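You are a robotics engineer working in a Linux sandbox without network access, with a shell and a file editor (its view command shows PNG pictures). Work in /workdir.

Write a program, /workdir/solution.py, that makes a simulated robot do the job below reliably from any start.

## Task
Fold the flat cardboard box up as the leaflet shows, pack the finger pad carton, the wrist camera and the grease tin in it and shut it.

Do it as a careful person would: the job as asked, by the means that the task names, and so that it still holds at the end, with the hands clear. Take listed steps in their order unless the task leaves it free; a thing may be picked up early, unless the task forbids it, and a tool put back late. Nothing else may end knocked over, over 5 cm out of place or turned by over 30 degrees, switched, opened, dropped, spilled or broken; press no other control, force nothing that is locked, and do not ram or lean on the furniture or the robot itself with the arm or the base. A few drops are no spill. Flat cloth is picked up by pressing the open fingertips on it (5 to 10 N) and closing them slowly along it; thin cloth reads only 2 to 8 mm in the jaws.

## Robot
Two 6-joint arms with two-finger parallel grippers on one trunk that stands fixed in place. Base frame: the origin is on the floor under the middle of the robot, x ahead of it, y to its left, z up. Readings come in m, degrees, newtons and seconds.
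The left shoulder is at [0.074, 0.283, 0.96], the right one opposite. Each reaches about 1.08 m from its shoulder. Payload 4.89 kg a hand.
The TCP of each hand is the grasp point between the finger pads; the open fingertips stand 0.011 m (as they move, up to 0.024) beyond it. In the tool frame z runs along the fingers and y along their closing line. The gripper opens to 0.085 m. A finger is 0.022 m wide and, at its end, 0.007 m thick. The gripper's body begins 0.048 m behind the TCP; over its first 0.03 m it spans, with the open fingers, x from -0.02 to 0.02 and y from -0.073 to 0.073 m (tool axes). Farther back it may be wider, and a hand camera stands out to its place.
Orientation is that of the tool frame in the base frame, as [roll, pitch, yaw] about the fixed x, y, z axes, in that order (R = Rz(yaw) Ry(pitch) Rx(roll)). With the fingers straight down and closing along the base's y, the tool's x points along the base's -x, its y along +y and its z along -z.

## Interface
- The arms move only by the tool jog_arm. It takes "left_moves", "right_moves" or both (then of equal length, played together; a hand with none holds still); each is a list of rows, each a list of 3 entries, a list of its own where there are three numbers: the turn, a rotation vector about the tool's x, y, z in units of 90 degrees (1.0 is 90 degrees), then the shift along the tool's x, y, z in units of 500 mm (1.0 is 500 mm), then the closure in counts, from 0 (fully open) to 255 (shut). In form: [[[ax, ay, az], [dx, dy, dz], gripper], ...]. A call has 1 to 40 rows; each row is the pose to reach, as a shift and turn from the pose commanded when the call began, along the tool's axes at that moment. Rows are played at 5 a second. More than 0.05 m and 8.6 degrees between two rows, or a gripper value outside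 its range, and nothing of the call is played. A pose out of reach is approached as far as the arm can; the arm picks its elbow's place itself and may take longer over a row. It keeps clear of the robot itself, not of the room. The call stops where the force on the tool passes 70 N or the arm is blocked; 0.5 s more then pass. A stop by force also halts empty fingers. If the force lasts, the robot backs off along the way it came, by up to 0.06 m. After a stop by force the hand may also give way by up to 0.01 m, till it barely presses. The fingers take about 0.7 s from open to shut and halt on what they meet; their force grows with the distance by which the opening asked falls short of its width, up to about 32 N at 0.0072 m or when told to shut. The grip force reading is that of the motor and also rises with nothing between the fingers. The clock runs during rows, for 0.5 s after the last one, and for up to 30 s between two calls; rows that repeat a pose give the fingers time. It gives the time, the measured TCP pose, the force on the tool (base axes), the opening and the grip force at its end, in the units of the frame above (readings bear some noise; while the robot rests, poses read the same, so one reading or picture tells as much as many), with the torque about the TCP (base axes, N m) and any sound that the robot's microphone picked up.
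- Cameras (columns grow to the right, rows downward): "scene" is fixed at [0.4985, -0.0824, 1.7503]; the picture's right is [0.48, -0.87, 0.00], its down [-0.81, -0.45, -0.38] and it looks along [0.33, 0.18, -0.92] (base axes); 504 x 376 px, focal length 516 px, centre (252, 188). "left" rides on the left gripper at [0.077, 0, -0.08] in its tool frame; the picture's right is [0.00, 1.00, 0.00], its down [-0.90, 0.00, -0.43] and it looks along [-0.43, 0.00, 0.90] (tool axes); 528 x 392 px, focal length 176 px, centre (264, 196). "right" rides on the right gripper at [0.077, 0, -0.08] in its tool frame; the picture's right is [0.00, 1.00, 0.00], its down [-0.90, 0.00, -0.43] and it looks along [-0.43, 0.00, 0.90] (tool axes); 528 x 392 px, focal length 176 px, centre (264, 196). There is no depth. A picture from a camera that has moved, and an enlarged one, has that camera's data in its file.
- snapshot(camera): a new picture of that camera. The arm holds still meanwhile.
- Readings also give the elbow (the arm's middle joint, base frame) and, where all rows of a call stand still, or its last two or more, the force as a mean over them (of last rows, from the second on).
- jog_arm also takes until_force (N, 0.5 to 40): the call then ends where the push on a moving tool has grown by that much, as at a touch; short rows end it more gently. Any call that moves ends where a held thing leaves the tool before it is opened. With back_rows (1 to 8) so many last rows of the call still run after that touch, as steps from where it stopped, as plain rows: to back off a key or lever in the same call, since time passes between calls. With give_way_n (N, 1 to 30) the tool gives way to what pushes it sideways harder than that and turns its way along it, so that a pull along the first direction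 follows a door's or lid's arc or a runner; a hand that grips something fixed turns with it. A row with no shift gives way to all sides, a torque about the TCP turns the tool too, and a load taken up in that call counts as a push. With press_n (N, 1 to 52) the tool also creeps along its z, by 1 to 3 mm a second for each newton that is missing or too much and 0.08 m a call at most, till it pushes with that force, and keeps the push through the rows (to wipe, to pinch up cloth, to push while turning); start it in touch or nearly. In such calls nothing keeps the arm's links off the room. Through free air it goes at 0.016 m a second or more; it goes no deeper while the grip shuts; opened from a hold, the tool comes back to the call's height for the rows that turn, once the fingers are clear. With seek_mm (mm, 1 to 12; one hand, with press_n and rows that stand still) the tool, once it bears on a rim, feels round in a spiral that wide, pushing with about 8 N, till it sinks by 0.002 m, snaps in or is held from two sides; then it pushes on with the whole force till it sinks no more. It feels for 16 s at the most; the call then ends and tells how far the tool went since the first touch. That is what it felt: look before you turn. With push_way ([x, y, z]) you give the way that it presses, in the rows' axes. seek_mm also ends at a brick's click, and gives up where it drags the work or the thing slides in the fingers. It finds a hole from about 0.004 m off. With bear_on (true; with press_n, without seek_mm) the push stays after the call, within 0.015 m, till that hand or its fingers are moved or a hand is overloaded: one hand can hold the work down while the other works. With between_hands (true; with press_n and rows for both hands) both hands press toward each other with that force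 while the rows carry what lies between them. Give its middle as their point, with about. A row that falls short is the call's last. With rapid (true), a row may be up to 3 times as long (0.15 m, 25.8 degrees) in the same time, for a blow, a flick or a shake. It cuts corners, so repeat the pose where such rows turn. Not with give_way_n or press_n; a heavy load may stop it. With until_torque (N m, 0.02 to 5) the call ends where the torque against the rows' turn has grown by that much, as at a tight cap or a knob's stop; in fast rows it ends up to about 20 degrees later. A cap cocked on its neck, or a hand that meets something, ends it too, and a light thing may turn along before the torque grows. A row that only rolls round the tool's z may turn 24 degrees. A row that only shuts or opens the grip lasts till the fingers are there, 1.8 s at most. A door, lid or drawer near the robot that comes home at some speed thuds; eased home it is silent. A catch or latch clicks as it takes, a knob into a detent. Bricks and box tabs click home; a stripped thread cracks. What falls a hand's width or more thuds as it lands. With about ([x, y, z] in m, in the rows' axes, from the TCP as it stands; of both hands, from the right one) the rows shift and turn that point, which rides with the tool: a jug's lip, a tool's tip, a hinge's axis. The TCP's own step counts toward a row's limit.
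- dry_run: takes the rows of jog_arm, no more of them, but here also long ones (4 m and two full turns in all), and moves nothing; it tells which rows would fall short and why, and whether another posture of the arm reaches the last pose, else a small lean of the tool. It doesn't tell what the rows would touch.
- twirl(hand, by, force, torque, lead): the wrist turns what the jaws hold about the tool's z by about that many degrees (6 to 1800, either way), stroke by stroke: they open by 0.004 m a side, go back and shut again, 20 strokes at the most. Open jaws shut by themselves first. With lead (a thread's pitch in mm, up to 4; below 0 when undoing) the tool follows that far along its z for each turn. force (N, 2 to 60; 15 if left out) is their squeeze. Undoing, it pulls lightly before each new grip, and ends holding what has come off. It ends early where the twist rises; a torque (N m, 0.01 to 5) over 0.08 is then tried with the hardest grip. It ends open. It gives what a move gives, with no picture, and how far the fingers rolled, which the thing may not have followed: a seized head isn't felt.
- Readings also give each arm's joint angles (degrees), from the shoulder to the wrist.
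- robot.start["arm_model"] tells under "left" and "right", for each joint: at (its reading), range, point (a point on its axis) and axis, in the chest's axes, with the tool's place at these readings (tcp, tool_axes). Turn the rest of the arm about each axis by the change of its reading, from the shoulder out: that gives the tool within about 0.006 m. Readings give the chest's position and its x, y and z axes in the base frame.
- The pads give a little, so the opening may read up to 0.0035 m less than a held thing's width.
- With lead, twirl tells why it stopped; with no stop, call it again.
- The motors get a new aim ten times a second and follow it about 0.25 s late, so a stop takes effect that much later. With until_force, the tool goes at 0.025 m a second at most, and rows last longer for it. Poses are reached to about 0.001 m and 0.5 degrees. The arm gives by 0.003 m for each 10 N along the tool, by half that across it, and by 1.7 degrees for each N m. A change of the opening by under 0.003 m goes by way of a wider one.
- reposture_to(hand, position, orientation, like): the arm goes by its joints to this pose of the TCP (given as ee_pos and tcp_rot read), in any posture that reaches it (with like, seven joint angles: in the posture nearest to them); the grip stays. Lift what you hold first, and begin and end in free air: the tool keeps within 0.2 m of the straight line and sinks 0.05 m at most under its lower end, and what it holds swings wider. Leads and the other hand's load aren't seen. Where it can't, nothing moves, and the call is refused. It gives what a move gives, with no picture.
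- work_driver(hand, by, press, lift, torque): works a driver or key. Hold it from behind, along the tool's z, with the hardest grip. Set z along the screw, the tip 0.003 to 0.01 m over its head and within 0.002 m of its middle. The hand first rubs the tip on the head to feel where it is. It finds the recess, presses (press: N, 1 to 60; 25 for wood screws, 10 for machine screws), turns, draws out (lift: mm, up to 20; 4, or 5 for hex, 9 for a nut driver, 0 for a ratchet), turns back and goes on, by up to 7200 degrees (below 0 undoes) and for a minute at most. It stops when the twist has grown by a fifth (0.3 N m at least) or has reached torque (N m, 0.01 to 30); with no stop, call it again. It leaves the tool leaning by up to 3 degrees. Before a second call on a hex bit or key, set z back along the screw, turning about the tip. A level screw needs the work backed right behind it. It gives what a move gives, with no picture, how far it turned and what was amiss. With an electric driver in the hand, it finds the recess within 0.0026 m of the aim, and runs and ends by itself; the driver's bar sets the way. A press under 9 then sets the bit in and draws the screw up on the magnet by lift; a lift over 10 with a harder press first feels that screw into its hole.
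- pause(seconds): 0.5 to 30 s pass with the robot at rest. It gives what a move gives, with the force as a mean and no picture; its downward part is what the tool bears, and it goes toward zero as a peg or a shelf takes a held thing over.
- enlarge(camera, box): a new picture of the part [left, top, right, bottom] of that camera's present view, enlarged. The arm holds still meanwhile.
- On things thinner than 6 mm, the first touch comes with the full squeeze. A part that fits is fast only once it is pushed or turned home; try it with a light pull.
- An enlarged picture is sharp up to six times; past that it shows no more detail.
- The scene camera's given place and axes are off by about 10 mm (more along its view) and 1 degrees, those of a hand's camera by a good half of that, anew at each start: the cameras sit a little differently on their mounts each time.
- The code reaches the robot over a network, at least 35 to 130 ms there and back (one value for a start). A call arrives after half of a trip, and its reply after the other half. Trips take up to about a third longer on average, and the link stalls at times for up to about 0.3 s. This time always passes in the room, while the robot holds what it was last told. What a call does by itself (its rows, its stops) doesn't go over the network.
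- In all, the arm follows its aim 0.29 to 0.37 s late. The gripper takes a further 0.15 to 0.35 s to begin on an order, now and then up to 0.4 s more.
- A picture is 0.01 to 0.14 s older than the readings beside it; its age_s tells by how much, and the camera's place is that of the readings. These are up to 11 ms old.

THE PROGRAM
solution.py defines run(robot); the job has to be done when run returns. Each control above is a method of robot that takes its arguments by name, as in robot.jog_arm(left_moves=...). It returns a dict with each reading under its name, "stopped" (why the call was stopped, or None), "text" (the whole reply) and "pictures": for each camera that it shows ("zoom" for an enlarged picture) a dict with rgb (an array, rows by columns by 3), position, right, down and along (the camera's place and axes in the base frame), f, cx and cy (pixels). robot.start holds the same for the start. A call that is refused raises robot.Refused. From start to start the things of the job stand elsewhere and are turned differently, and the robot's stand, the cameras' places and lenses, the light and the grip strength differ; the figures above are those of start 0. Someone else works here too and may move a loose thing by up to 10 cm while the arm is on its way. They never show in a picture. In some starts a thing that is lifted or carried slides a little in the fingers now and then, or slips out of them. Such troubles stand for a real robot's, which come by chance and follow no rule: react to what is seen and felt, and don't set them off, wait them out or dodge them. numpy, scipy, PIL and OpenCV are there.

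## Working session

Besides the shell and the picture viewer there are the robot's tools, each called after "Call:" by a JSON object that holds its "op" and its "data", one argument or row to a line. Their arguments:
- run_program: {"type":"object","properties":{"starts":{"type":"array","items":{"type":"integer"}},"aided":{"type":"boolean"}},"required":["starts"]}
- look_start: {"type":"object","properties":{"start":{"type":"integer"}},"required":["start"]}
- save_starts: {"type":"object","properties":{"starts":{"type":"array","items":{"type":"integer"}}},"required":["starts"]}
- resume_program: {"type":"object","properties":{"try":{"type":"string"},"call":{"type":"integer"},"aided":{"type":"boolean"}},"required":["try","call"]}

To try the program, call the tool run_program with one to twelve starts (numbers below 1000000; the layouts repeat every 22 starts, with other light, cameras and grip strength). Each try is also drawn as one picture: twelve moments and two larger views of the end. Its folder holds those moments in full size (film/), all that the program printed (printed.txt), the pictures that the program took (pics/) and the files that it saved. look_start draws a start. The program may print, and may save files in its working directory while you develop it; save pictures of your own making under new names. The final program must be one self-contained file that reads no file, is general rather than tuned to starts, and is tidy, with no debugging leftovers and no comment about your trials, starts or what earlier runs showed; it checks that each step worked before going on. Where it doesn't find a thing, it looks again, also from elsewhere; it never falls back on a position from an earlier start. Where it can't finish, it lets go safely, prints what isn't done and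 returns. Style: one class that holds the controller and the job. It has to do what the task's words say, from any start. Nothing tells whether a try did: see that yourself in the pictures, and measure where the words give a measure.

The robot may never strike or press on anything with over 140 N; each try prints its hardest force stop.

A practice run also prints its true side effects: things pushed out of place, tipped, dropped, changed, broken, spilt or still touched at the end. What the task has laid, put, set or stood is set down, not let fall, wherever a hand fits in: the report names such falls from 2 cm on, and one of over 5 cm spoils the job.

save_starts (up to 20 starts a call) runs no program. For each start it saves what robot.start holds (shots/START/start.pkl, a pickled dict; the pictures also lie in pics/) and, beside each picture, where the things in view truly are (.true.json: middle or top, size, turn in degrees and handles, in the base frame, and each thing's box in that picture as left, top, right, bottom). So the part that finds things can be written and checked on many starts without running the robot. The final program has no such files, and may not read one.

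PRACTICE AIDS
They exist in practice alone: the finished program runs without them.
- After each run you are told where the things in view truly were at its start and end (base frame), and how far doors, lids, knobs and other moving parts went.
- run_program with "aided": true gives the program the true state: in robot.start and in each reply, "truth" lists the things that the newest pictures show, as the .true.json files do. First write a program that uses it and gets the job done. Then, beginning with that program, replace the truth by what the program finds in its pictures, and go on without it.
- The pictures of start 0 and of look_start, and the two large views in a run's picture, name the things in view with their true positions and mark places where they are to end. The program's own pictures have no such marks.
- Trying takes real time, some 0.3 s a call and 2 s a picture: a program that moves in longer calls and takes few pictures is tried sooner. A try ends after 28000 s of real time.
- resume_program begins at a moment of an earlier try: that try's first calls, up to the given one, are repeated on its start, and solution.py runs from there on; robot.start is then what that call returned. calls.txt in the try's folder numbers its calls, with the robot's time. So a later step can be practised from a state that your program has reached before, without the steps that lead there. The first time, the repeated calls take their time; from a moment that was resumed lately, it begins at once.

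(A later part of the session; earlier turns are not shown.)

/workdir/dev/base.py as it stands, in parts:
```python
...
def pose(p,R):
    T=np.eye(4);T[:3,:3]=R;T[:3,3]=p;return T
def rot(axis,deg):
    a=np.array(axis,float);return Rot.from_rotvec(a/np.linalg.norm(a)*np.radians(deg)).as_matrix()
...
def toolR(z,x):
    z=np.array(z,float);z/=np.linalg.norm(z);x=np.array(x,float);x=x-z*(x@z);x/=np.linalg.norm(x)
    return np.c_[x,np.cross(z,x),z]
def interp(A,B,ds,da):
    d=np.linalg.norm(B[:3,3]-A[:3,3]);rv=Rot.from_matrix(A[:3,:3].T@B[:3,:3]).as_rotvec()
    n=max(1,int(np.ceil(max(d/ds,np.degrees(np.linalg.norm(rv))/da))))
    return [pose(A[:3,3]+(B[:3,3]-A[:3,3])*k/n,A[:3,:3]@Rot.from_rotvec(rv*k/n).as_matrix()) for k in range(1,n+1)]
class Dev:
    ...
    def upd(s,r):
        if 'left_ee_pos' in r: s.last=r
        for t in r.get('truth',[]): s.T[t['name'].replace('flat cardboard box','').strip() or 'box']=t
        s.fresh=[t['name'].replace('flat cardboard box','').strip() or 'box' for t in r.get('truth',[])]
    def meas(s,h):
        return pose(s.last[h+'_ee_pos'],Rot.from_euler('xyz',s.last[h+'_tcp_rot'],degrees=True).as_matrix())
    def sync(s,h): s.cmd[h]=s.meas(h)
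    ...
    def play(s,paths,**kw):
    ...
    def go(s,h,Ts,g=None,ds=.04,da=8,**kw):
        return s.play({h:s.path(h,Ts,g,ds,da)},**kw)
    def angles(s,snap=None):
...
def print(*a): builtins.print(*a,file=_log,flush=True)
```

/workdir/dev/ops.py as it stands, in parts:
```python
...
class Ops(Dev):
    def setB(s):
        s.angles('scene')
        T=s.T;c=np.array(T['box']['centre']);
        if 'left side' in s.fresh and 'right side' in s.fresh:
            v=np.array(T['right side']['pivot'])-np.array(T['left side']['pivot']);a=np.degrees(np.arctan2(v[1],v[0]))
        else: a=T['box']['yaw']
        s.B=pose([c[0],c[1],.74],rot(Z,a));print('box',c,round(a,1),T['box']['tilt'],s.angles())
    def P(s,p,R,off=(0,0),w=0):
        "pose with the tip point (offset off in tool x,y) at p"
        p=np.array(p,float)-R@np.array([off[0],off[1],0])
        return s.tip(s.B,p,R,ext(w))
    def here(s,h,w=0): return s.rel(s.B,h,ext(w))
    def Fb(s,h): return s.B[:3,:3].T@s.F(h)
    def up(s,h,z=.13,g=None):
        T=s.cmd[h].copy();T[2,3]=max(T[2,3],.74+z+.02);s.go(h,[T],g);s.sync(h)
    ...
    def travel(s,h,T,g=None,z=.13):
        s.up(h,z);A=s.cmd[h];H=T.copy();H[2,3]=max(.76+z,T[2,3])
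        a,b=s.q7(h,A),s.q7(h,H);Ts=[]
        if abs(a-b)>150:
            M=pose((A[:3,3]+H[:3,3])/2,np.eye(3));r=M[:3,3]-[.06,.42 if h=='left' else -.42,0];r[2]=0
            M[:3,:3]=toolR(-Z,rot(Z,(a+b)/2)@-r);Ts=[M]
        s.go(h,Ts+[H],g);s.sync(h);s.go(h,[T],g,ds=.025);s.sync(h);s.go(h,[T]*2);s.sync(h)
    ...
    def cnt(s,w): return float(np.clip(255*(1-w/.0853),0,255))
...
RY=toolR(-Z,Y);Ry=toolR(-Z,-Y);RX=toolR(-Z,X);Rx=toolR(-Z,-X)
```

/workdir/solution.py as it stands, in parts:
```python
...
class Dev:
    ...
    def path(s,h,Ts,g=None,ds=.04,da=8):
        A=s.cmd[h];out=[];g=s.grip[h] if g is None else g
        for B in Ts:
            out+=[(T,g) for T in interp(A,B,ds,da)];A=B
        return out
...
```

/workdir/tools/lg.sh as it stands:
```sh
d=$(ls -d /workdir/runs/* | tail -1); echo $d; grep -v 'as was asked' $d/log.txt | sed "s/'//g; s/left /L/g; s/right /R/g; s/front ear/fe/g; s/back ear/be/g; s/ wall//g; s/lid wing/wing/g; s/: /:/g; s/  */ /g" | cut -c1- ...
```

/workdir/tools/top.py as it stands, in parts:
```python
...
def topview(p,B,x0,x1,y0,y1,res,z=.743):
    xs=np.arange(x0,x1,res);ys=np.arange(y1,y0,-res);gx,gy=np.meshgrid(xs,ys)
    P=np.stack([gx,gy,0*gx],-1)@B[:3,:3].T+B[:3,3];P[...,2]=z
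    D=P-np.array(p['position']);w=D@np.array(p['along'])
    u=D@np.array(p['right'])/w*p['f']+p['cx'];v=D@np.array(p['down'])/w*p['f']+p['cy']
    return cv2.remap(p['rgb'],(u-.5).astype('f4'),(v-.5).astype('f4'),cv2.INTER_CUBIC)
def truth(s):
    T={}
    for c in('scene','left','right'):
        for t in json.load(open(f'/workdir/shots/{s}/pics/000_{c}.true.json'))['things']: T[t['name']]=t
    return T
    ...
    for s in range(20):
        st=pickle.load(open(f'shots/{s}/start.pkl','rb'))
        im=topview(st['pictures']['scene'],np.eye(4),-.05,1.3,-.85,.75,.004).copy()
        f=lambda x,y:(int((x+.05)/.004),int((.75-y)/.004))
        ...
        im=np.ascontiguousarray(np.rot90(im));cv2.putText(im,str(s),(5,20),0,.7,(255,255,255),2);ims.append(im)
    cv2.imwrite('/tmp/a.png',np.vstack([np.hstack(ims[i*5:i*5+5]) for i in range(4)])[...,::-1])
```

Call:
{"op": "resume_program", "data": {
  "try": "023_start17",
  "call": 511,
  "aided": true
}}

```text
start 17: the program ran to its end; ended at 685 s after 85 calls; force stops 0; side effects: none; picture: runs/026_start17/film.png
truly, at the start (base frame, m): flat cardboard box middle [0.655, 0.044, 0.741], turned 50.0 degrees; finger pad carton middle [0.868, -0.116, 0.75], turned -63.0 degrees; flat cardboard box inside top [0.654, 0.045, 0.743], turned 50.0 degrees; wrist camera middle [0.845, -0.232, 0.749], turned -42.0 degrees; grease tin middle [0.924, 0.017, 0.749], turned 163.0 degrees; flat cardboard box right back ear middle [0.645, 0.207, 0.741], turned to 0.0 degrees (shut 90.0, open 0.0); flat cardboard box right lid wing middle [0.552, 0.271, 0.741], turned to 0.0 degrees (shut 90.0, open 0.0); flat cardboard box right side middle [0.731, 0.135, 0.741], turned to 0.0 degrees (shut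 90.0, open 0.0); box leaflet middle [0.965, 0.3, 0.873], turned -55.0 degrees; flat cardboard box back wall middle [0.568, 0.117, 0.741], turned to -0.0 degrees (shut 90.0, open 0.0); flat cardboard box left front ear middle [0.665, -0.118, 0.741], turned to -0.0 degrees (shut 90.0, open 0.0); flat cardboard box lid middle [0.485, 0.187, 0.741], turned to 0.0 degrees (shut 90.0, open 0.0); flat cardboard box left side middle [0.579, -0.046, 0.741], turned to -0.0 degrees (shut 90.0, open 0.0); flat cardboard box lid flap middle [0.406, 0.253, 0.741], turned to 0.0 degrees (shut 90.0, open 0.0); flat cardboard box left back ear middle [0.493, 0.026, 0.741], turned to 0.0 degrees (shut 90.0, open 0.0); flat cardboard box right front ear middle [0.817, 0.062, 0.741], turned to -0.0 degrees (shut 90.0, open 0.0)
truly, at the end (base frame, m): flat cardboard box middle [0.655, 0.059, 0.741], turned 49.0 degrees; finger pad carton middle [0.868, -0.116, 0.75], turned -63.0 degrees; flat cardboard box inside top [0.654, 0.061, 0.743], turned 49.0 degrees; wrist camera middle [0.845, -0.232, 0.749], turned -42.0 degrees; grease tin middle [0.924, 0.017, 0.749], turned 163.0 degrees; flat cardboard box lid middle [0.579, 0.126, 0.862], turned to 52.7 degrees (shut 90.0, open 0.0); flat cardboard box lid flap middle [0.607, 0.101, 0.954], turned to 40.1 degrees (shut 90.0, open 0.0); flat cardboard box left lid wing middle [0.537, 0.046, 0.861], turned to 88.5 degrees (shut 90.0, open 0.0); flat cardboard box back wall middle [0.577, 0.128, 0.762], turned to 51.0 degrees (shut 90.0, open 0.0); flat cardboard box wall top middle [0.718, 0.004, 0.795], turned to 88.7 degrees (shut 90.0, open 0.0); flat cardboard box front wall middle [0.72, 0.002, 0.768], turned to 89.5 degrees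 (shut 90.0, open 0.0); flat cardboard box left back ear middle [0.55, 0.068, 0.768], turned to 86.6 degrees (shut 90.0, open 0.0); flat cardboard box inner wall middle [0.715, 0.007, 0.769], turned to 90.5 degrees (shut 90.0, open 0.0); flat cardboard box left side middle [0.594, -0.01, 0.768], turned to 89.1 degrees (shut 90.0, open 0.0); tennis ball middle [0.975, -0.257, 0.777], turned -22.0 degrees; odds dish middle [0.975, -0.257, 0.753], turned -22.0 degrees
truly, parts that move: flat cardboard box right back ear turns from 90 (shut) to 0 (open) degrees: 0 at the start, 0 to 90.1 on the way, 89.6 at the end; flat cardboard box right lid wing turns from 90 (shut) to 0 (open) degrees: 0 at the start, 0 to 89.2 on the way, 89.2 at the end; flat cardboard box right side turns from 90 (shut) to 0 (open) degrees: 0 at the start, 0 to 89.2 on the way, 89.1 at the end; flat cardboard box back wall turns from 90 (shut) to 0 (open) degrees: -0 at the start, -0 to 90.5 on the way, 51 at the end; flat cardboard box left front ear turns from 90 (shut) to 0 (open) degrees: -0 at the start, -0 to -0 on the way, -0 at the end; flat cardboard box lid turns from 90 (shut) to 0 (open) degrees: 0 at the start, 0 to 88.8 on the way, 52.7 at the end; flat cardboard box left side turns from 90 (shut) to 0 (open) degrees: -0 at the start, -0 to 89.2 on the way, 89.1 at the end; flat cardboard box lid flap turns from 90 (shut) to 0 (open) degrees: 0 at the start, 0 to 89.8 on the way, 40.1 at the end
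```

```bash
cd /workdir && sh tools/lg.sh
```

```text
/workdir/runs/026_start17
box [0.671 0.045 0.741] 48.5 0 {at:(0.0, 0.0, 1.0), tilt:0, lid flap:49.2, lid:6.2, Rwing:89.2, Lwing:88.6, back:32.9}
hold [ 0.0007 -0.0841 0.0565] [-0.8507 -1.1516 11.2 ]
45 [-0.0003 0.2373 0.11 ] [ 0.4721 -0.3835 0.4 ] {at:(0.0, 0.0, 1.0), tilt:0, lid flap:49.6, lid:7.0, Rwing:89.2, Lwing:88.6, back:41.2}
65 [-0.0002 0.17 0.1527] [ 0.3047 -0.7982 -0.3 ] {at:(0.0, 0.0, 1.0), tilt:0, lid flap:49.4, lid:9.9, Rwing:89.2, Lwing:88.6, back:58.6}
85 [-0. 0.1098 0.173 ] [-0.4235 0.0263 0.2 ] {at:(0.0, 0.0, 2.0), tilt:0, lid flap:49.4, lid:12.4, Rwing:89.2, Lwing:88.6, back:77.6}
95 [0.0001 0.0777 0.1724] [ 0.11 0.6308 -0.9 ] {at:(0.0, 0.0, 2.0), tilt:0, lid flap:49.4, lid:14.2, Rwing:89.2, Lwing:88.6, back:86.7}
slid [-0.0974 0.7145 1.1 ] {at:(0.7, 0.7, 1.0), tilt:0, lid flap:49.1, lid:14.0, Rwing:89.2, Lwing:88.6, back:88.4}
65 [0.0005 0.0768 0.0988] [0.5323 2.8717 0. ] {at:(0.0, 0.0, 3.0), tilt:1, lid flap:49.1, lid:22.3, Rwing:89.2, Lwing:88.6, back:90.5}
52 [0.0006 0.0641 0.0955] [-0.6806 2.7344 0.7 ] {at:(0.0, 0.0, 3.0), tilt:1, lid flap:49.1, lid:36.5, Rwing:89.2, Lwing:88.6, back:90.5}
36 [0.0004 0.0536 0.0853] [0.0613 0.9881 2.2 ] {at:(0.7, 0.7, 1.0), tilt:0, lid flap:49.1, lid:52.1, Rwing:89.2, Lwing:88.6, back:90.5}
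let go [-0.1324 0.1499 1.6 ] {at:(0.0, 0.0, 1.0), tilt:0, lid flap:49.1, lid:52.4, Rwing:89.2, Lwing:88.6, back:90.5}
26 [0.0002 0.049 0.078 ] [-0.1986 0.2249 1.9 ] {at:(0.5, -3.6, 1.0), tilt:0, lid flap:49.1, lid:59.8, Rwing:89.2, Lwing:88.6, back:90.5}
flap 70 [-0.2374 -1.5439 1.1 ] [ 0.2998 0.2648 -0.1 ] {at:(0.4, 5.6, 1.0), tilt:0, lid flap:64.7, lid:66.3, Rwing:89.2, Lwing:88.6, back:89.3}
flap 106 [ 0.8617 -3.2415 0.7 ] [-0.447 3.0741 1.9 ] {at:(0.5, 8.5, 1.0), tilt:0, lid flap:89.8, lid:68.4, Rwing:89.2, Lwing:88.6, back:88.1}
in [-1.2966 -0.3447 -0.2 ] [ 1.1292 -0.07 0.2 ] {at:(-0.2, 19.8, 1.0), tilt:0, lid flap:61.6, lid:82.1, Rwing:89.2, Lwing:88.6, back:88.5}
free [-0.1149 0.4322 1.2 ] {lid flap:49.9, lid:80.9, Rwing:89.2, Lwing:88.6, back:88.5}
press [-0.0002 -0.064 0.0593] [ 0.331 -0.3748 2.3 ] {at:(0.7, 21.9, 1.0), tilt:0, lid flap:21.0, lid:88.8, Rwing:89.2, Lwing:88.5, back:88.9}
box [0.655 0.059 0.741] 48.8 0 {at:(0.0, 0.0, 1.0), tilt:0, lid flap:40.1, lid:52.7, Rwing:89.2, Lwing:88.5, back:51.0}
596 685.5 s snapshot
```

```bash
cd /workdir && cat > dev/e12.py <<'E'
def run(robot):
    d=Ops(robot);d.grip={'left':d.cnt(.05),'right':255};d.all=1;d.show=('lid','back w');d.setB();s=d;h='left'
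    RR=rot(X,35)@Ry
    d.travel('right',d.P([0,-.083,.075],RR),255,.09)
    d.go('right',[d.P([0,-.083,.05],RR)],ds=.002,until_force=4)
    d.play({'right':[(d.cmd['right'],255)]*5},press_n=10,bear_on=True,push_way=(RR.T@-Z).tolist());print('hold',d.here('right'),d.Fb('right'))
    R0=RX;sg=np.sign(R0[:,1]@Y)
    def f(y,z,lean,w=0): return (d.P([0,y,z],rot(X,-lean)@R0,(0,-sg*(w/2+.007)),w),d.cnt(w))
    def rear(y,z,lean): return (d.P([0,y,z],rot(X,-lean)@R0,(0,sg*.0425),.085),0)
    def arc(th,r): return .0865-r*np.cos(np.radians(th))+.0015*np.sin(np.radians(th)),.0547+r*np.sin(np.radians(th))+.0015*np.cos(np.radians(th))
    d.go(h,[f(.3,.22,5)[0],f(.3,.07,5)[0]],255);d.sync(h)
    def p(e):
        t=np.radians(e);ov=.035;lean=np.interp(e,[25,55],[5,25]);l=np.radians(lean)
        return f(.0865+.214*np.cos(t)-ov*np.sin(l)*np.interp(e,[65,95],[1,0]),.214*np.sin(t)-ov*np.cos(l),lean)
    for lo,hi in((25,45),(45,65),(65,95)):
        d.play({h:[p(e) for e in np.linspace(lo,hi,10)]});print(hi,d.here(h),d.Fb(h),d.angles(h))
    d.play({h:[f(*arc(np.interp(k,[0,1],[86,80]),np.interp(k,[0,1],[.125,.074])),25,.085*k) for k in np.linspace(0,1,14)]});print('slid',d.Fb(h),d.angles(h))
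    g=lambda th:f(*arc(th,np.interp(th,[45,80],[.08,.074])),np.interp(th,[36,80],[35,25]),.085)
    for lo,hi in((80,52),(52,36)):
        d.play({h:[g(t) for t in np.linspace(lo,hi,12)]});print(hi,d.here(h),d.Fb(h),d.angles(h))
    d.go('right',[d.P([0,-.14,.08],RR)]);print('let go',d.Fb(h),d.angles(h))
    d.go(h,[rear(.0885,.04,35)[0]],ds=.003);print('rear',d.Fb(h),d.angles(h))
    RR=rot(X,15)@Ry
    fl=lambda y,z:d.P([0,y,z],RR,(-.011,0))
    d.go('right',[fl(-.12,.1)],ds=.01)
    for a in ((-.095,.088),(-.086,.076),(-.072,.062)):
        d.go('right',[fl(*a)],ds=.004);print('flap',a,d.Fb('right'),d.Fb(h),d.angles('right'))
    for lo,hi in((35,27),(27,20)):
        d.play({h:[rear(.0885,.04,l) for l in np.linspace(lo,hi,8)]});print('in',d.Fb('right'),d.Fb(h),d.angles('right'))
    d.go('right',[fl(-.09,.064),fl(-.09,.1),fl(-.055,.1)],ds=.01);print('free',d.Fb(h),d.angles('right'))
    d.go('right',[fl(-.06,.05)],ds=.003,until_force=15);print('press',d.here('right'),d.Fb('right'),d.angles('right'))
    T=d.cmd[h].copy();T[:3,3]-=T[:3,2]*.05;d.go(h,[T])
    d.up('left',.15);d.up('right',.15);d.upd(robot.pause(seconds=5))
    d.travel('right',d.P([-.15,-.2,.15],Ry));d.travel('left',d.P([.0,.3,.15],RY))
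    d.setB()
E
cat dev/base.py dev/ops.py dev/e12.py > solution.py
```

```text
(no output)
```

Call:
{"op": "resume_program", "data": {
  "try": "023_start17",
  "call": 511,
  "aided": true
}}

```text
start 17: the program ran to its end; ended at 684 s after 86 calls; force stops 0; side effects: none; picture: runs/027_start17/film.png
truly, at the start (base frame, m): flat cardboard box middle [0.655, 0.044, 0.741], turned 50.0 degrees; finger pad carton middle [0.868, -0.116, 0.75], turned -63.0 degrees; flat cardboard box inside top [0.654, 0.045, 0.743], turned 50.0 degrees; wrist camera middle [0.845, -0.232, 0.749], turned -42.0 degrees; grease tin middle [0.924, 0.017, 0.749], turned 163.0 degrees; flat cardboard box right back ear middle [0.645, 0.207, 0.741], turned to 0.0 degrees (shut 90.0, open 0.0); flat cardboard box right lid wing middle [0.552, 0.271, 0.741], turned to 0.0 degrees (shut 90.0, open 0.0); flat cardboard box right side middle [0.731, 0.135, 0.741], turned to 0.0 degrees (shut 90.0, open 0.0); box leaflet middle [0.965, 0.3, 0.873], turned -55.0 degrees; flat cardboard box back wall middle [0.568, 0.117, 0.741], turned to -0.0 degrees (shut 90.0, open 0.0); flat cardboard box left front ear middle [0.665, -0.118, 0.741], turned to -0.0 degrees (shut 90.0, open 0.0); flat cardboard box lid middle [0.485, 0.187, 0.741], turned to 0.0 degrees (shut 90.0, open 0.0); flat cardboard box left side middle [0.579, -0.046, 0.741], turned to -0.0 degrees (shut 90.0, open 0.0); flat cardboard box lid flap middle [0.406, 0.253, 0.741], turned to 0.0 degrees (shut 90.0, open 0.0); flat cardboard box left back ear middle [0.493, 0.026, 0.741], turned to 0.0 degrees (shut 90.0, open 0.0); flat cardboard box right front ear middle [0.817, 0.062, 0.741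], turned to -0.0 degrees (shut 90.0, open 0.0)
truly, at the end (base frame, m): finger pad carton middle [0.868, -0.116, 0.75], turned -63.0 degrees; wrist camera middle [0.845, -0.232, 0.749], turned -42.0 degrees; grease tin middle [0.924, 0.017, 0.749], turned 163.0 degrees; flat cardboard box wall top middle [0.744, -0.019, 0.795], turned to 88.3 degrees (shut 90.0, open 0.0); flat cardboard box front wall middle [0.747, -0.022, 0.768], turned to 89.5 degrees (shut 90.0, open 0.0); flat cardboard box inner wall middle [0.741, -0.017, 0.769], turned to 91.0 degrees (shut 90.0, open 0.0); flat cardboard box left side middle [0.621, -0.033, 0.768], turned to 89.6 degrees (shut 90.0, open 0.0); flat cardboard box left lid wing middle [0.62, -0.027, 0.77], turned to 88.4 degrees (shut 90.0, open 0.0); flat cardboard box back wall middle [0.616, 0.094, 0.768], turned to 87.8 degrees (shut 90.0, open 0.0); flat cardboard box lid middle [0.676, 0.041, 0.791], turned to 94.5 degrees (shut 90.0, open 0.0); tennis ball middle [0.975, -0.257, 0.777], turned -22.0 degrees; odds dish middle [0.975, -0.257, 0.753], turned -22.0 degrees; flat cardboard box right side middle [0.742, 0.105, 0.768], turned to 89.6 degrees (shut 90.0, open 0.0); housing ring middle [1.057, -0.392, 0.755], turned -45.0 degrees
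truly, parts that move: flat cardboard box right back ear turns from 90 (shut) to 0 (open) degrees: 0 at the start, 0 to 91.5 on the way, 89.6 at the end; flat cardboard box right lid wing turns from 90 (shut) to 0 (open) degrees: 0 at the start, 0 to 89.2 on the way, 88.7 at the end; flat cardboard box right side turns from 90 (shut) to 0 (open) degrees: 0 at the start, 0 to 89.6 on the way, 89.6 at the end; flat cardboard box back wall turns from 90 (shut) to 0 (open) degrees: -0 at the start, -0 to 90.5 on the way, 87.8 at the end; flat cardboard box left front ear turns from 90 (shut) to 0 (open) degrees: -0 at the start, -0 to -0 on the way, -0 at the end; flat cardboard box lid turns from 90 (shut) to 0 (open) degrees: 0 at the start, 0 to 94.5 on the way, 94.5 at the end; flat cardboard box left side turns from 90 (shut) to 0 (open) degrees: -0 at the start, -0 to 89.6 on the way, 89.6 at the end; flat cardboard box lid flap turns from 90 (shut) to 0 (open) degrees: 0 at the start, 0 to 115.3 on the way, 86.4 at the end
```

```bash
cd /workdir && sh tools/lg.sh
```

```text
/workdir/runs/027_start17
box [0.671 0.045 0.741] 48.5 0 {at:(0.0, 0.0, 1.0), tilt:0, lid flap:49.2, lid:6.2, Rwing:89.2, Lwing:88.6, back:32.9}
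hold [ 0.0007 -0.0843 0.0565] [-1.0581 -1.0679 10.8 ]
45 [-0.0001 0.2329 0.1156] [0.3873 1.6763 1.6 ] {at:(-0.2, -2.8, 1.0), tilt:0, lid flap:72.1, lid:28.7, Rwing:89.2, Lwing:88.6, back:26.0}
65 [-0.0009 0.1676 0.1587] [ 0.7058 -0.0438 0.8 ] {at:(0.6, -2.2, 1.0), tilt:0, lid flap:57.3, lid:19.2, Rwing:89.2, Lwing:88.6, back:52.6}
95 [-0.0018 0.0739 0.1793] [0.3523 1.1117 0.4 ] {at:(0.6, -2.2, 1.0), tilt:0, lid flap:57.0, lid:23.7, Rwing:89.2, Lwing:88.6, back:78.5}
slid [-0.5159 -0.3222 0.5 ] {at:(0.6, -2.2, 1.0), tilt:0, lid flap:56.7, lid:22.5, Rwing:89.2, Lwing:88.6, back:81.6}
52 [-0.0014 0.0742 0.0821] [-0.3097 1.8612 1.1 ] {at:(-0.1, -1.4, 1.0), tilt:0, lid flap:56.7, lid:34.8, Rwing:89.2, Lwing:88.6, back:90.5}
36 [-0.0015 0.0556 0.065 ] [-0.3934 1.6539 1.6 ] {at:(-0.1, -1.4, 1.0), tilt:0, lid flap:56.7, lid:51.5, Rwing:89.2, Lwing:88.6, back:90.5}
let go [-0.7506 1.6052 1.7 ] {at:(0.5, -3.6, 1.0), tilt:0, lid flap:56.7, lid:50.8, Rwing:89.2, Lwing:88.6, back:90.5}
rear [-0.8693 0.8332 1.2 ] {at:(0.2, -7.8, 1.0), tilt:0, lid flap:56.7, lid:59.5, Rwing:89.2, Lwing:88.6, back:90.5}
flap (-0.095, 0.088) [-0.1313 -2.1173 0.2 ] [0.2112 1.1204 2. ] {at:(0.9, -8.6, 1.0), tilt:0, lid flap:58.9, lid:59.2, Rwing:89.2, Lwing:88.6, back:90.4}
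flap (-0.086, 0.076) [ 0.3408 -2.5008 0.2 ] [0.0651 2.1922 2.5 ] {at:(0.9, -8.6, 1.0), tilt:0, lid flap:78.3, lid:59.2, Rwing:89.2, Lwing:88.6, back:90.4}
flap (-0.072, 0.062) [-1.5942 -5.1438 7.3 ] [0.0613 0.9881 2.1 ] {at:(0.2, -7.8, 1.0), tilt:0, lid flap:94.7, lid:59.6, Rwing:89.2, Lwing:88.6, back:90.2}
in [-1.1183 -4.3231 6.7 ] [1.2605 2.0472 7. ] {at:(0.2, -7.8, 1.0), tilt:0, lid flap:105.6, lid:64.8, Rwing:89.2, Lwing:88.6, back:90.4}
in [-0.761 -4.2744 7. ] [0.2549 1.8262 4.5 ] {at:(0.2, -7.8, 1.0), tilt:0, lid flap:115.3, lid:73.9, Rwing:89.2, Lwing:88.6, back:90.3}
free [0.401 0.7544 0.1 ] {lid flap:93.8, lid:80.3, Rwing:89.2, Lwing:88.6, back:87.6}
press [-0.0005 -0.0689 0.0524] [-0.4284 1.0893 2.4 ] {lid:93.2, Rwing:88.7, Lwing:88.4, back:89.1}
box [0.68 0.037 0.741] 48.5 0 {lid:94.5, Rwing:88.7, Lwing:88.4, back:87.8}
597 684.1 s snapshot
```

```bash
cd /workdir
cp solution.py dev/sol_e12.py
cat > tools/lay.py <<'E'
import sys;sys.path.insert(0,'tools')
from top import *
ims=[]
ss=[int(a) for a in sys.argv[1:]]
for s in ss:
    st=pickle.load(open(f'shots/{s}/start.pkl','rb'));res=.003
    im=topview(st['pictures']['scene'],np.eye(4),-.05,1.4,-.75,.7,res).copy()
    f=lambda x,y:(int((x+.05)/res),int((.7-y)/res))
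    for y in(.42,-.42):
        cv2.circle(im,f(.06,y),4,(255,0,0),-1);cv2.circle(im,f(.06,y),int(.92/res),(255,255,0),1)
    for n,t in truth(s).items():
        if 'centre' in t and 'size' in t:
            b=cv2.boxPoints(((t['centre'][0],t['centre'][1]),tuple(t['size'][:2]),t.get('yaw',0)))
            cv2.polylines(im,[np.array([f(*p) for p in b])],True,(255,0,255),1)
    im=np.ascontiguousarray(np.rot90(im));cv2.putText(im,str(s),(5,20),0,.7,(255,255,255),2);ims.append(im)
while len(ims)%4: ims.append(ims[0]*0)
cv2.imwrite('/tmp/a.png',np.vstack([np.hstack(ims[i:i+4]) for i in range(0,len(ims),4)])[...,::-1])
E
python tools/lay.py 0 1 2 3 4 5 6 7 8 9 10 11; cp /tmp/a.png /tmp/b.png; python tools/lay.py 12 13 14 15 16 17 18 19
```

```text
(no output)
```

View /tmp/b.png

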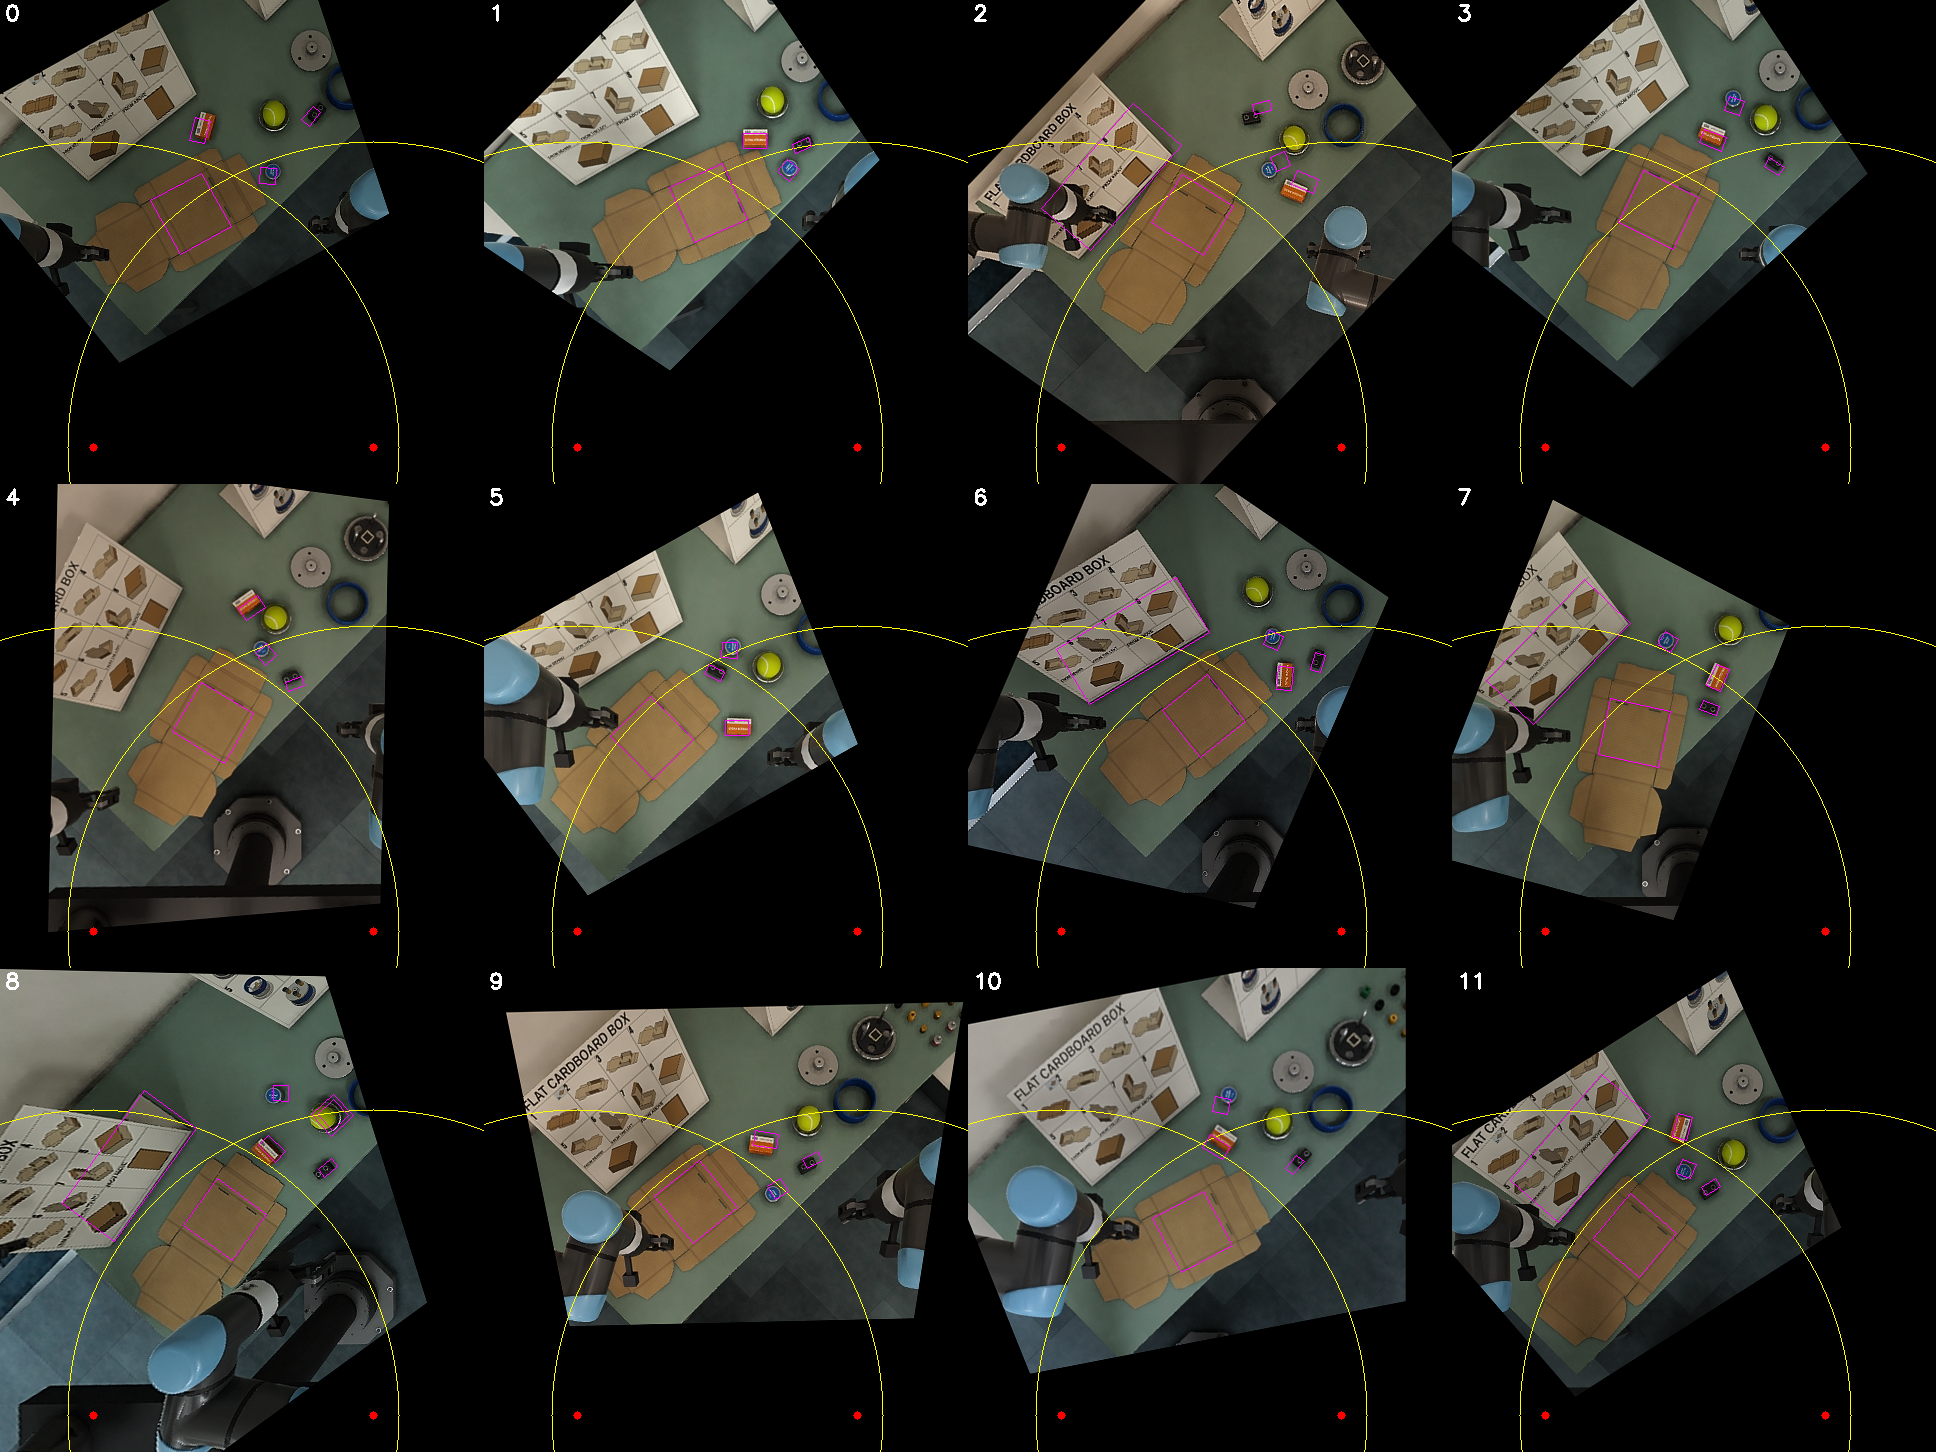

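View /tmp/a.png

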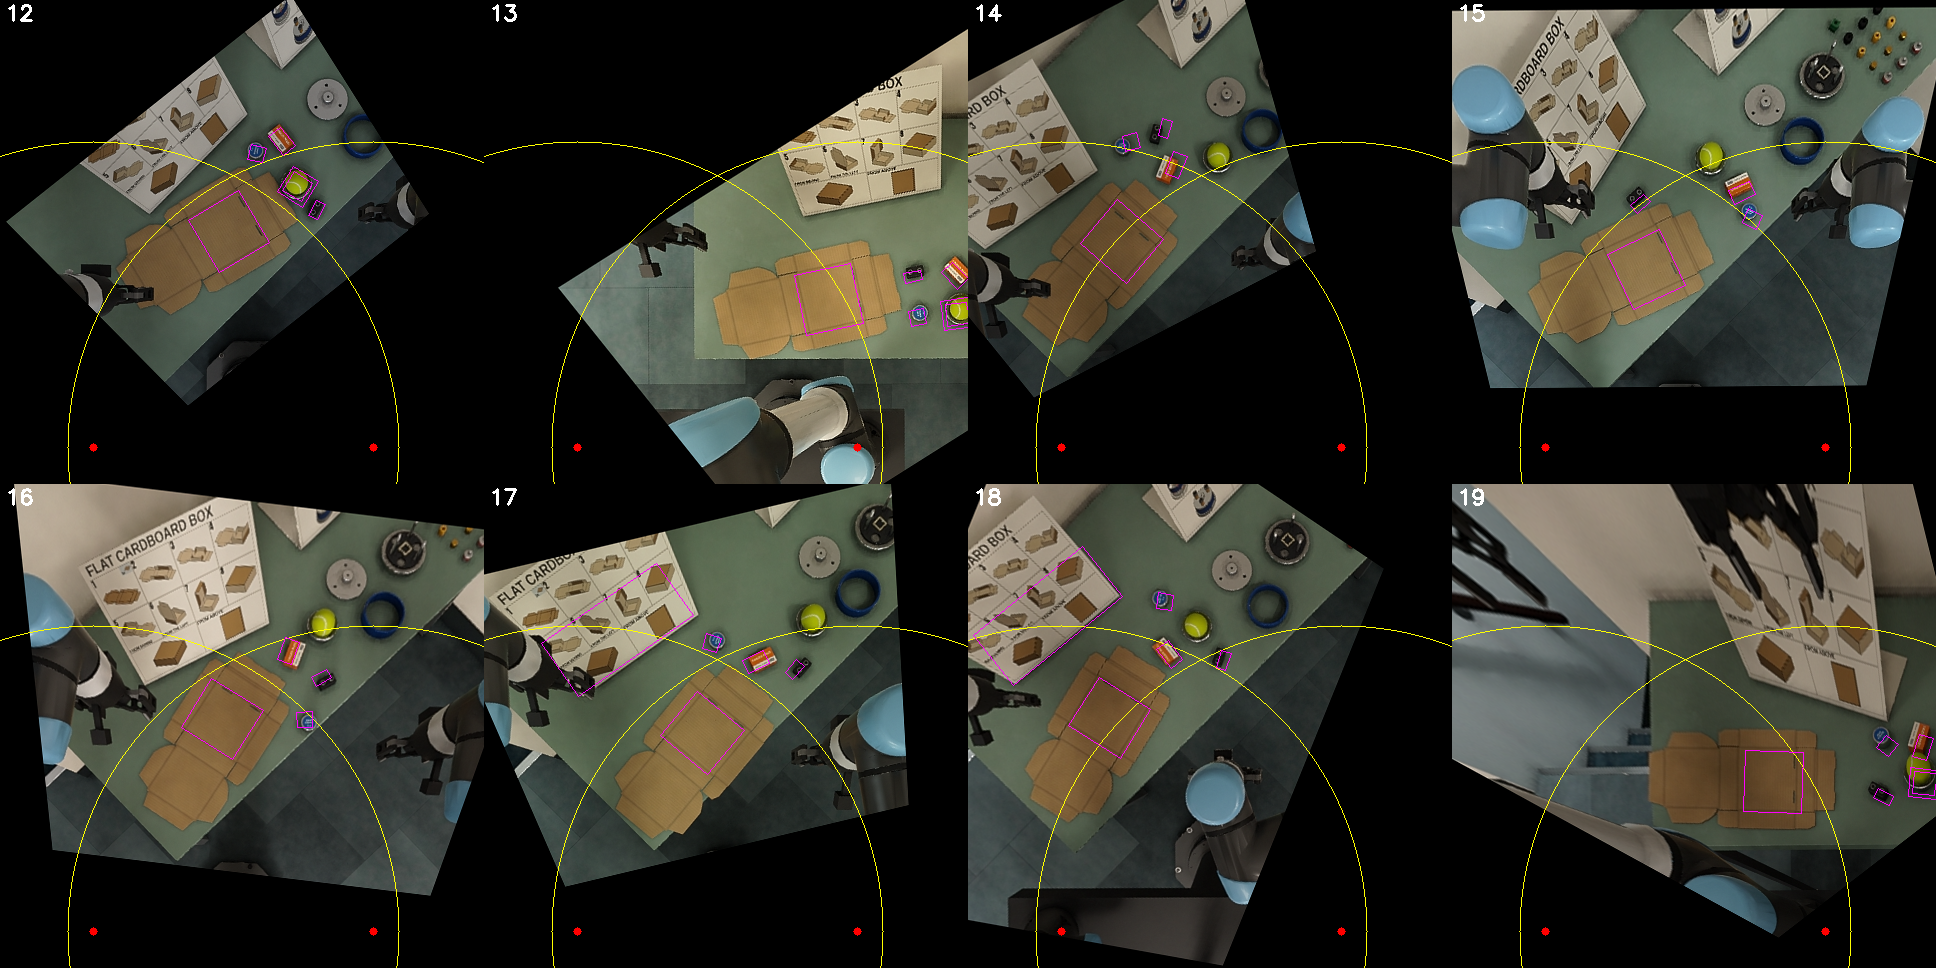

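```bash
cd /workdir && cat > dev/e13.py <<'E'
def run(robot):
    d=Ops(robot);d.setB();out=[];rng=np.random.default_rng(0)
    def dry(h,T):
        C=d.cmd[h];row=[(Rot.from_matrix(C[:3,:3].T@T[:3,:3]).as_rotvec()/(np.pi/2)).tolist(),(C[:3,:3].T@(T[:3,3]-C[:3,3])/.5).tolist(),255]
        try: r=robot.dry_run(**{h+'_moves':[row]})
        except robot.Refused as e: return 'REF '+str(e)
        return r
    r=dry('left',d.P([.03,.35,.01],rot(X,-25)@RY));print({k:v for k,v in r.items() if k!='pictures'})
    r=dry('left',d.P([.03,.3,.01],rot(X,-25)@RY));print(r['text'])
    d.go('right',[pose([.5,-.65,1.0],d.cmd['right'][:3,:3])],255);d.go('left',[d.cmd['left']],255)
    for i in range(250):
        a=rng.uniform(-75,10);r=rng.uniform(.2,.5);p=np.array([.06,.42,rng.uniform(.765,.9)])+r*rot(Z,a)@X
        R=rot(rot(Z,rng.uniform(0,360))@X,rng.uniform(0,40))@toolR(-Z,rot(Z,a+rng.uniform(-130,130))@-X)
        T=pose(p,R);out.append(('left',T,None,dry('left',T)['text']))
    d.go('left',[pose([.5,.6,1.0],d.cmd['left'][:3,:3])],255)
    for R in (Ry,rot(X,25)@Ry,rot(Y,-20)@Rx):
        d.travel('right',d.P([0,0,.03],R),255);q=d.last['right_joint angles']
        for i in range(120):
            v=rot(Z,rng.uniform(-20,150))@X*rng.uniform(.02,.2)+Z*rng.uniform(.01,.08)
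            Rl=rot(rot(Z,rng.uniform(0,360))@X,rng.uniform(0,25))@toolR(-Z,rot(Z,90+rng.uniform(-130,130))@X)
            T=d.P(v,Rl);out.append(('left',T,(d.meas('right'),q),dry('left',T)['text']))
    pickle.dump(out,open('dry.pkl','wb'))
E
cat dev/base.py dev/ops.py dev/e13.py > solution.py
```

```text
(no output)
```

Call:
{"op": "run_program", "data": {
  "starts": [17],
  "aided": true
}}

```text
start 17: the program ran to its end; ended at 81 s after 628 calls; force stops 0; side effects: none; picture: runs/028_start17/film.png
truly, at the start (base frame, m): flat cardboard box middle [0.655, 0.044, 0.741], turned 50.0 degrees; finger pad carton middle [0.868, -0.116, 0.75], turned -63.0 degrees; flat cardboard box inside top [0.654, 0.045, 0.743], turned 50.0 degrees; wrist camera middle [0.845, -0.232, 0.749], turned -42.0 degrees; grease tin middle [0.924, 0.017, 0.749], turned 163.0 degrees; flat cardboard box right back ear middle [0.645, 0.207, 0.741], turned to 0.0 degrees (shut 90.0, open 0.0); flat cardboard box right lid wing middle [0.552, 0.271, 0.741], turned to 0.0 degrees (shut 90.0, open 0.0); flat cardboard box right side middle [0.731, 0.135, 0.741], turned to 0.0 degrees (shut 90.0, open 0.0); box leaflet middle [0.965, 0.3, 0.873], turned -55.0 degrees; flat cardboard box back wall middle [0.568, 0.117, 0.741], turned to -0.0 degrees (shut 90.0, open 0.0); flat cardboard box left front ear middle [0.665, -0.118, 0.741], turned to -0.0 degrees (shut 90.0, open 0.0); flat cardboard box lid middle [0.485, 0.187, 0.741], turned to 0.0 degrees (shut 90.0, open 0.0); flat cardboard box left side middle [0.579, -0.046, 0.741], turned to -0.0 degrees (shut 90.0, open 0.0); flat cardboard box lid flap middle [0.406, 0.253, 0.741], turned to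 0.0 degrees (shut 90.0, open 0.0); flat cardboard box left back ear middle [0.493, 0.026, 0.741], turned to 0.0 degrees (shut 90.0, open 0.0); flat cardboard box right front ear middle [0.817, 0.062, 0.741], turned to -0.0 degrees (shut 90.0, open 0.0)
truly, at the end (base frame, m): flat cardboard box middle [0.655, 0.044, 0.741], turned 50.0 degrees; finger pad carton middle [0.868, -0.116, 0.75], turned -63.0 degrees; flat cardboard box inside top [0.654, 0.045, 0.743], turned 50.0 degrees; wrist camera middle [0.845, -0.232, 0.749], turned -42.0 degrees; grease tin middle [0.924, 0.017, 0.749], turned 163.0 degrees; flat cardboard box left side middle [0.579, -0.046, 0.741], turned to -0.0 degrees (shut 90.0, open 0.0); flat cardboard box back wall middle [0.568, 0.117, 0.741], turned to -0.0 degrees (shut 90.0, open 0.0); flat cardboard box front wall middle [0.742, -0.028, 0.741], turned to -0.0 degrees (shut 90.0, open 0.0); flat cardboard box right side middle [0.731, 0.135, 0.741], turned to 0.0 degrees (shut 90.0, open 0.0); flat cardboard box wall top middle [0.765, -0.048, 0.741], turned to -0.0 degrees (shut 90.0, open 0.0); flat cardboard box left back ear middle [0.493, 0.026, 0.741], turned to 0.0 degrees (shut 90.0, open 0.0); flat cardboard box left front ear middle [0.665, -0.118, 0.741], turned to -0.0 degrees (shut 90.0, open 0.0); flat cardboard box right back ear middle [0.645, 0.207, 0.741], turned to 0.0 degrees (shut 90.0, open 0.0); flat cardboard box right front ear middle [0.817, 0.062, 0.741], turned to -0.0 degrees (shut 90.0, open 0.0); flat cardboard box inner wall middle [0.787, -0.067, 0.741], turned to -0.0 degrees (shut 90.0, open 0.0); flat cardboard box lid middle [0.485, 0.187, 0.741], turned to 0.0 degrees (shut 90.0, open 0.0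)
truly, parts that move: flat cardboard box right back ear turns from 90 (shut) to 0 (open) degrees: 0 at the start, 0 to 0 on the way, 0 at the end; flat cardboard box right lid wing turns from 90 (shut) to 0 (open) degrees: 0 at the start, 0 to 0 on the way, 0 at the end; flat cardboard box right side turns from 90 (shut) to 0 (open) degrees: 0 at the start, 0 to 0 on the way, 0 at the end; flat cardboard box back wall turns from 90 (shut) to 0 (open) degrees: -0 at the start, -0 to -0 on the way, -0 at the end; flat cardboard box left front ear turns from 90 (shut) to 0 (open) degrees: -0 at the start, -0 to -0 on the way, -0 at the end; flat cardboard box lid turns from 90 (shut) to 0 (open) degrees: 0 at the start, 0 to 0 on the way, 0 at the end; flat cardboard box left side turns from 90 (shut) to 0 (open) degrees: -0 at the start, -0 to -0 on the way, -0 at the end; flat cardboard box lid flap turns from 90 (shut) to 0 (open) degrees: 0 at the start, 0 to 0 on the way, 0 at the end
```

```bash
cd /workdir && sh tools/lg.sh 1200; python - <<'E'
import pickle,glob,re,collections
o=pickle.load(open(sorted(glob.glob('runs/*/dry.pkl'))[-1],'rb'))
c=collections.Counter(re.sub(r'-?[\d.]+','#',t[3]) for t in o)
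for k,v in c.most_common(14): print(v,k[:400])
E
```

```text
/workdir/runs/028_start17
box [0.655 0.044 0.741] 49.9 0 {at:(0.0, 0.0, 1.0), tilt:0}
{stopped:None, text:"Lhand would fall short:row 1 (row 1:the arm would meet the robots body; short by 0.018 m and 2.0 degrees; no clear posture reaches the last pose from here; it does with the tool turned by [-10.0, 9.0, -6.0] degrees about the base axes)", Lhand would fall short:"row 1 (row 1:the arm would meet the robots body; short by 0.018 m and 2.0 degrees; no clear posture reaches the last pose from here; it does with the tool turned by [-10.0, 9.0, -6.0] degrees about the base axes)", truth:[{name:flat cardboard box, centre:[0.655, 0.044, 0.741], size:[0.183, 0.173, 0.003], yaw:50.0, tilt:0, foot_top_z:[0.74, 0.743]}, {name:finger pad carton, centre:[0.868, -0.116, 0.75], size:[0.07, 0.044, 0.02], yaw:-63.0, tilt:0, foot_top_z:[0.74, 0.76]}, {name:flat cardboard box inside, top:[0.654, 0.045, 0.743], size:[0.156, 0.136], yaw:50.0}, {name:wrist camera, centre:[0.845, -0.232, 0.749], size:[0.052, 0.03, 0.019], yaw:-42.0, tilt:0, foot_top_z:[0.74, 0.759]}, {name:grease tin, centre:[0.924, 0.017, 0.749], size:[0.046, 0.046, 0.019], yaw:163.0, tilt:0, foot_top_z:[0.74, 0.759]}, {name:flat cardboard box Rbe, centre:[0.645, 0.207, 0.741], handles:[[0.624, 0.218, 0.741]], moves:tur
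every row is in reach
628 81.1 s dry_run
489 every row is in reach
70 left hand would fall short: row # (row #: the arm would meet the other arm; short by # m and # degrees; no clear posture reaches the last pose from here; it does with the tool turned by [#, #, #] degrees about the base axes)
19 left hand would fall short: row # (row #: the arm would meet the robot's body; short by # m and # degrees; no clear posture reaches the last pose from here; it does with the tool turned by [#, #, #] degrees about the base axes)
16 left hand would fall short: row # (row #: the arm would meet the robot's body; short by # m and # degrees; another posture of the arm reaches the last pose)
12 left hand would fall short: row # (row #: the arm would meet the robot's body; short by # m and # degrees; no clear posture reaches the last pose from here)
4 left hand would fall short: row # (row #: joint # at its end (# is at the shoulder); short by # m and # degrees; another posture of the arm reaches the last pose)
```

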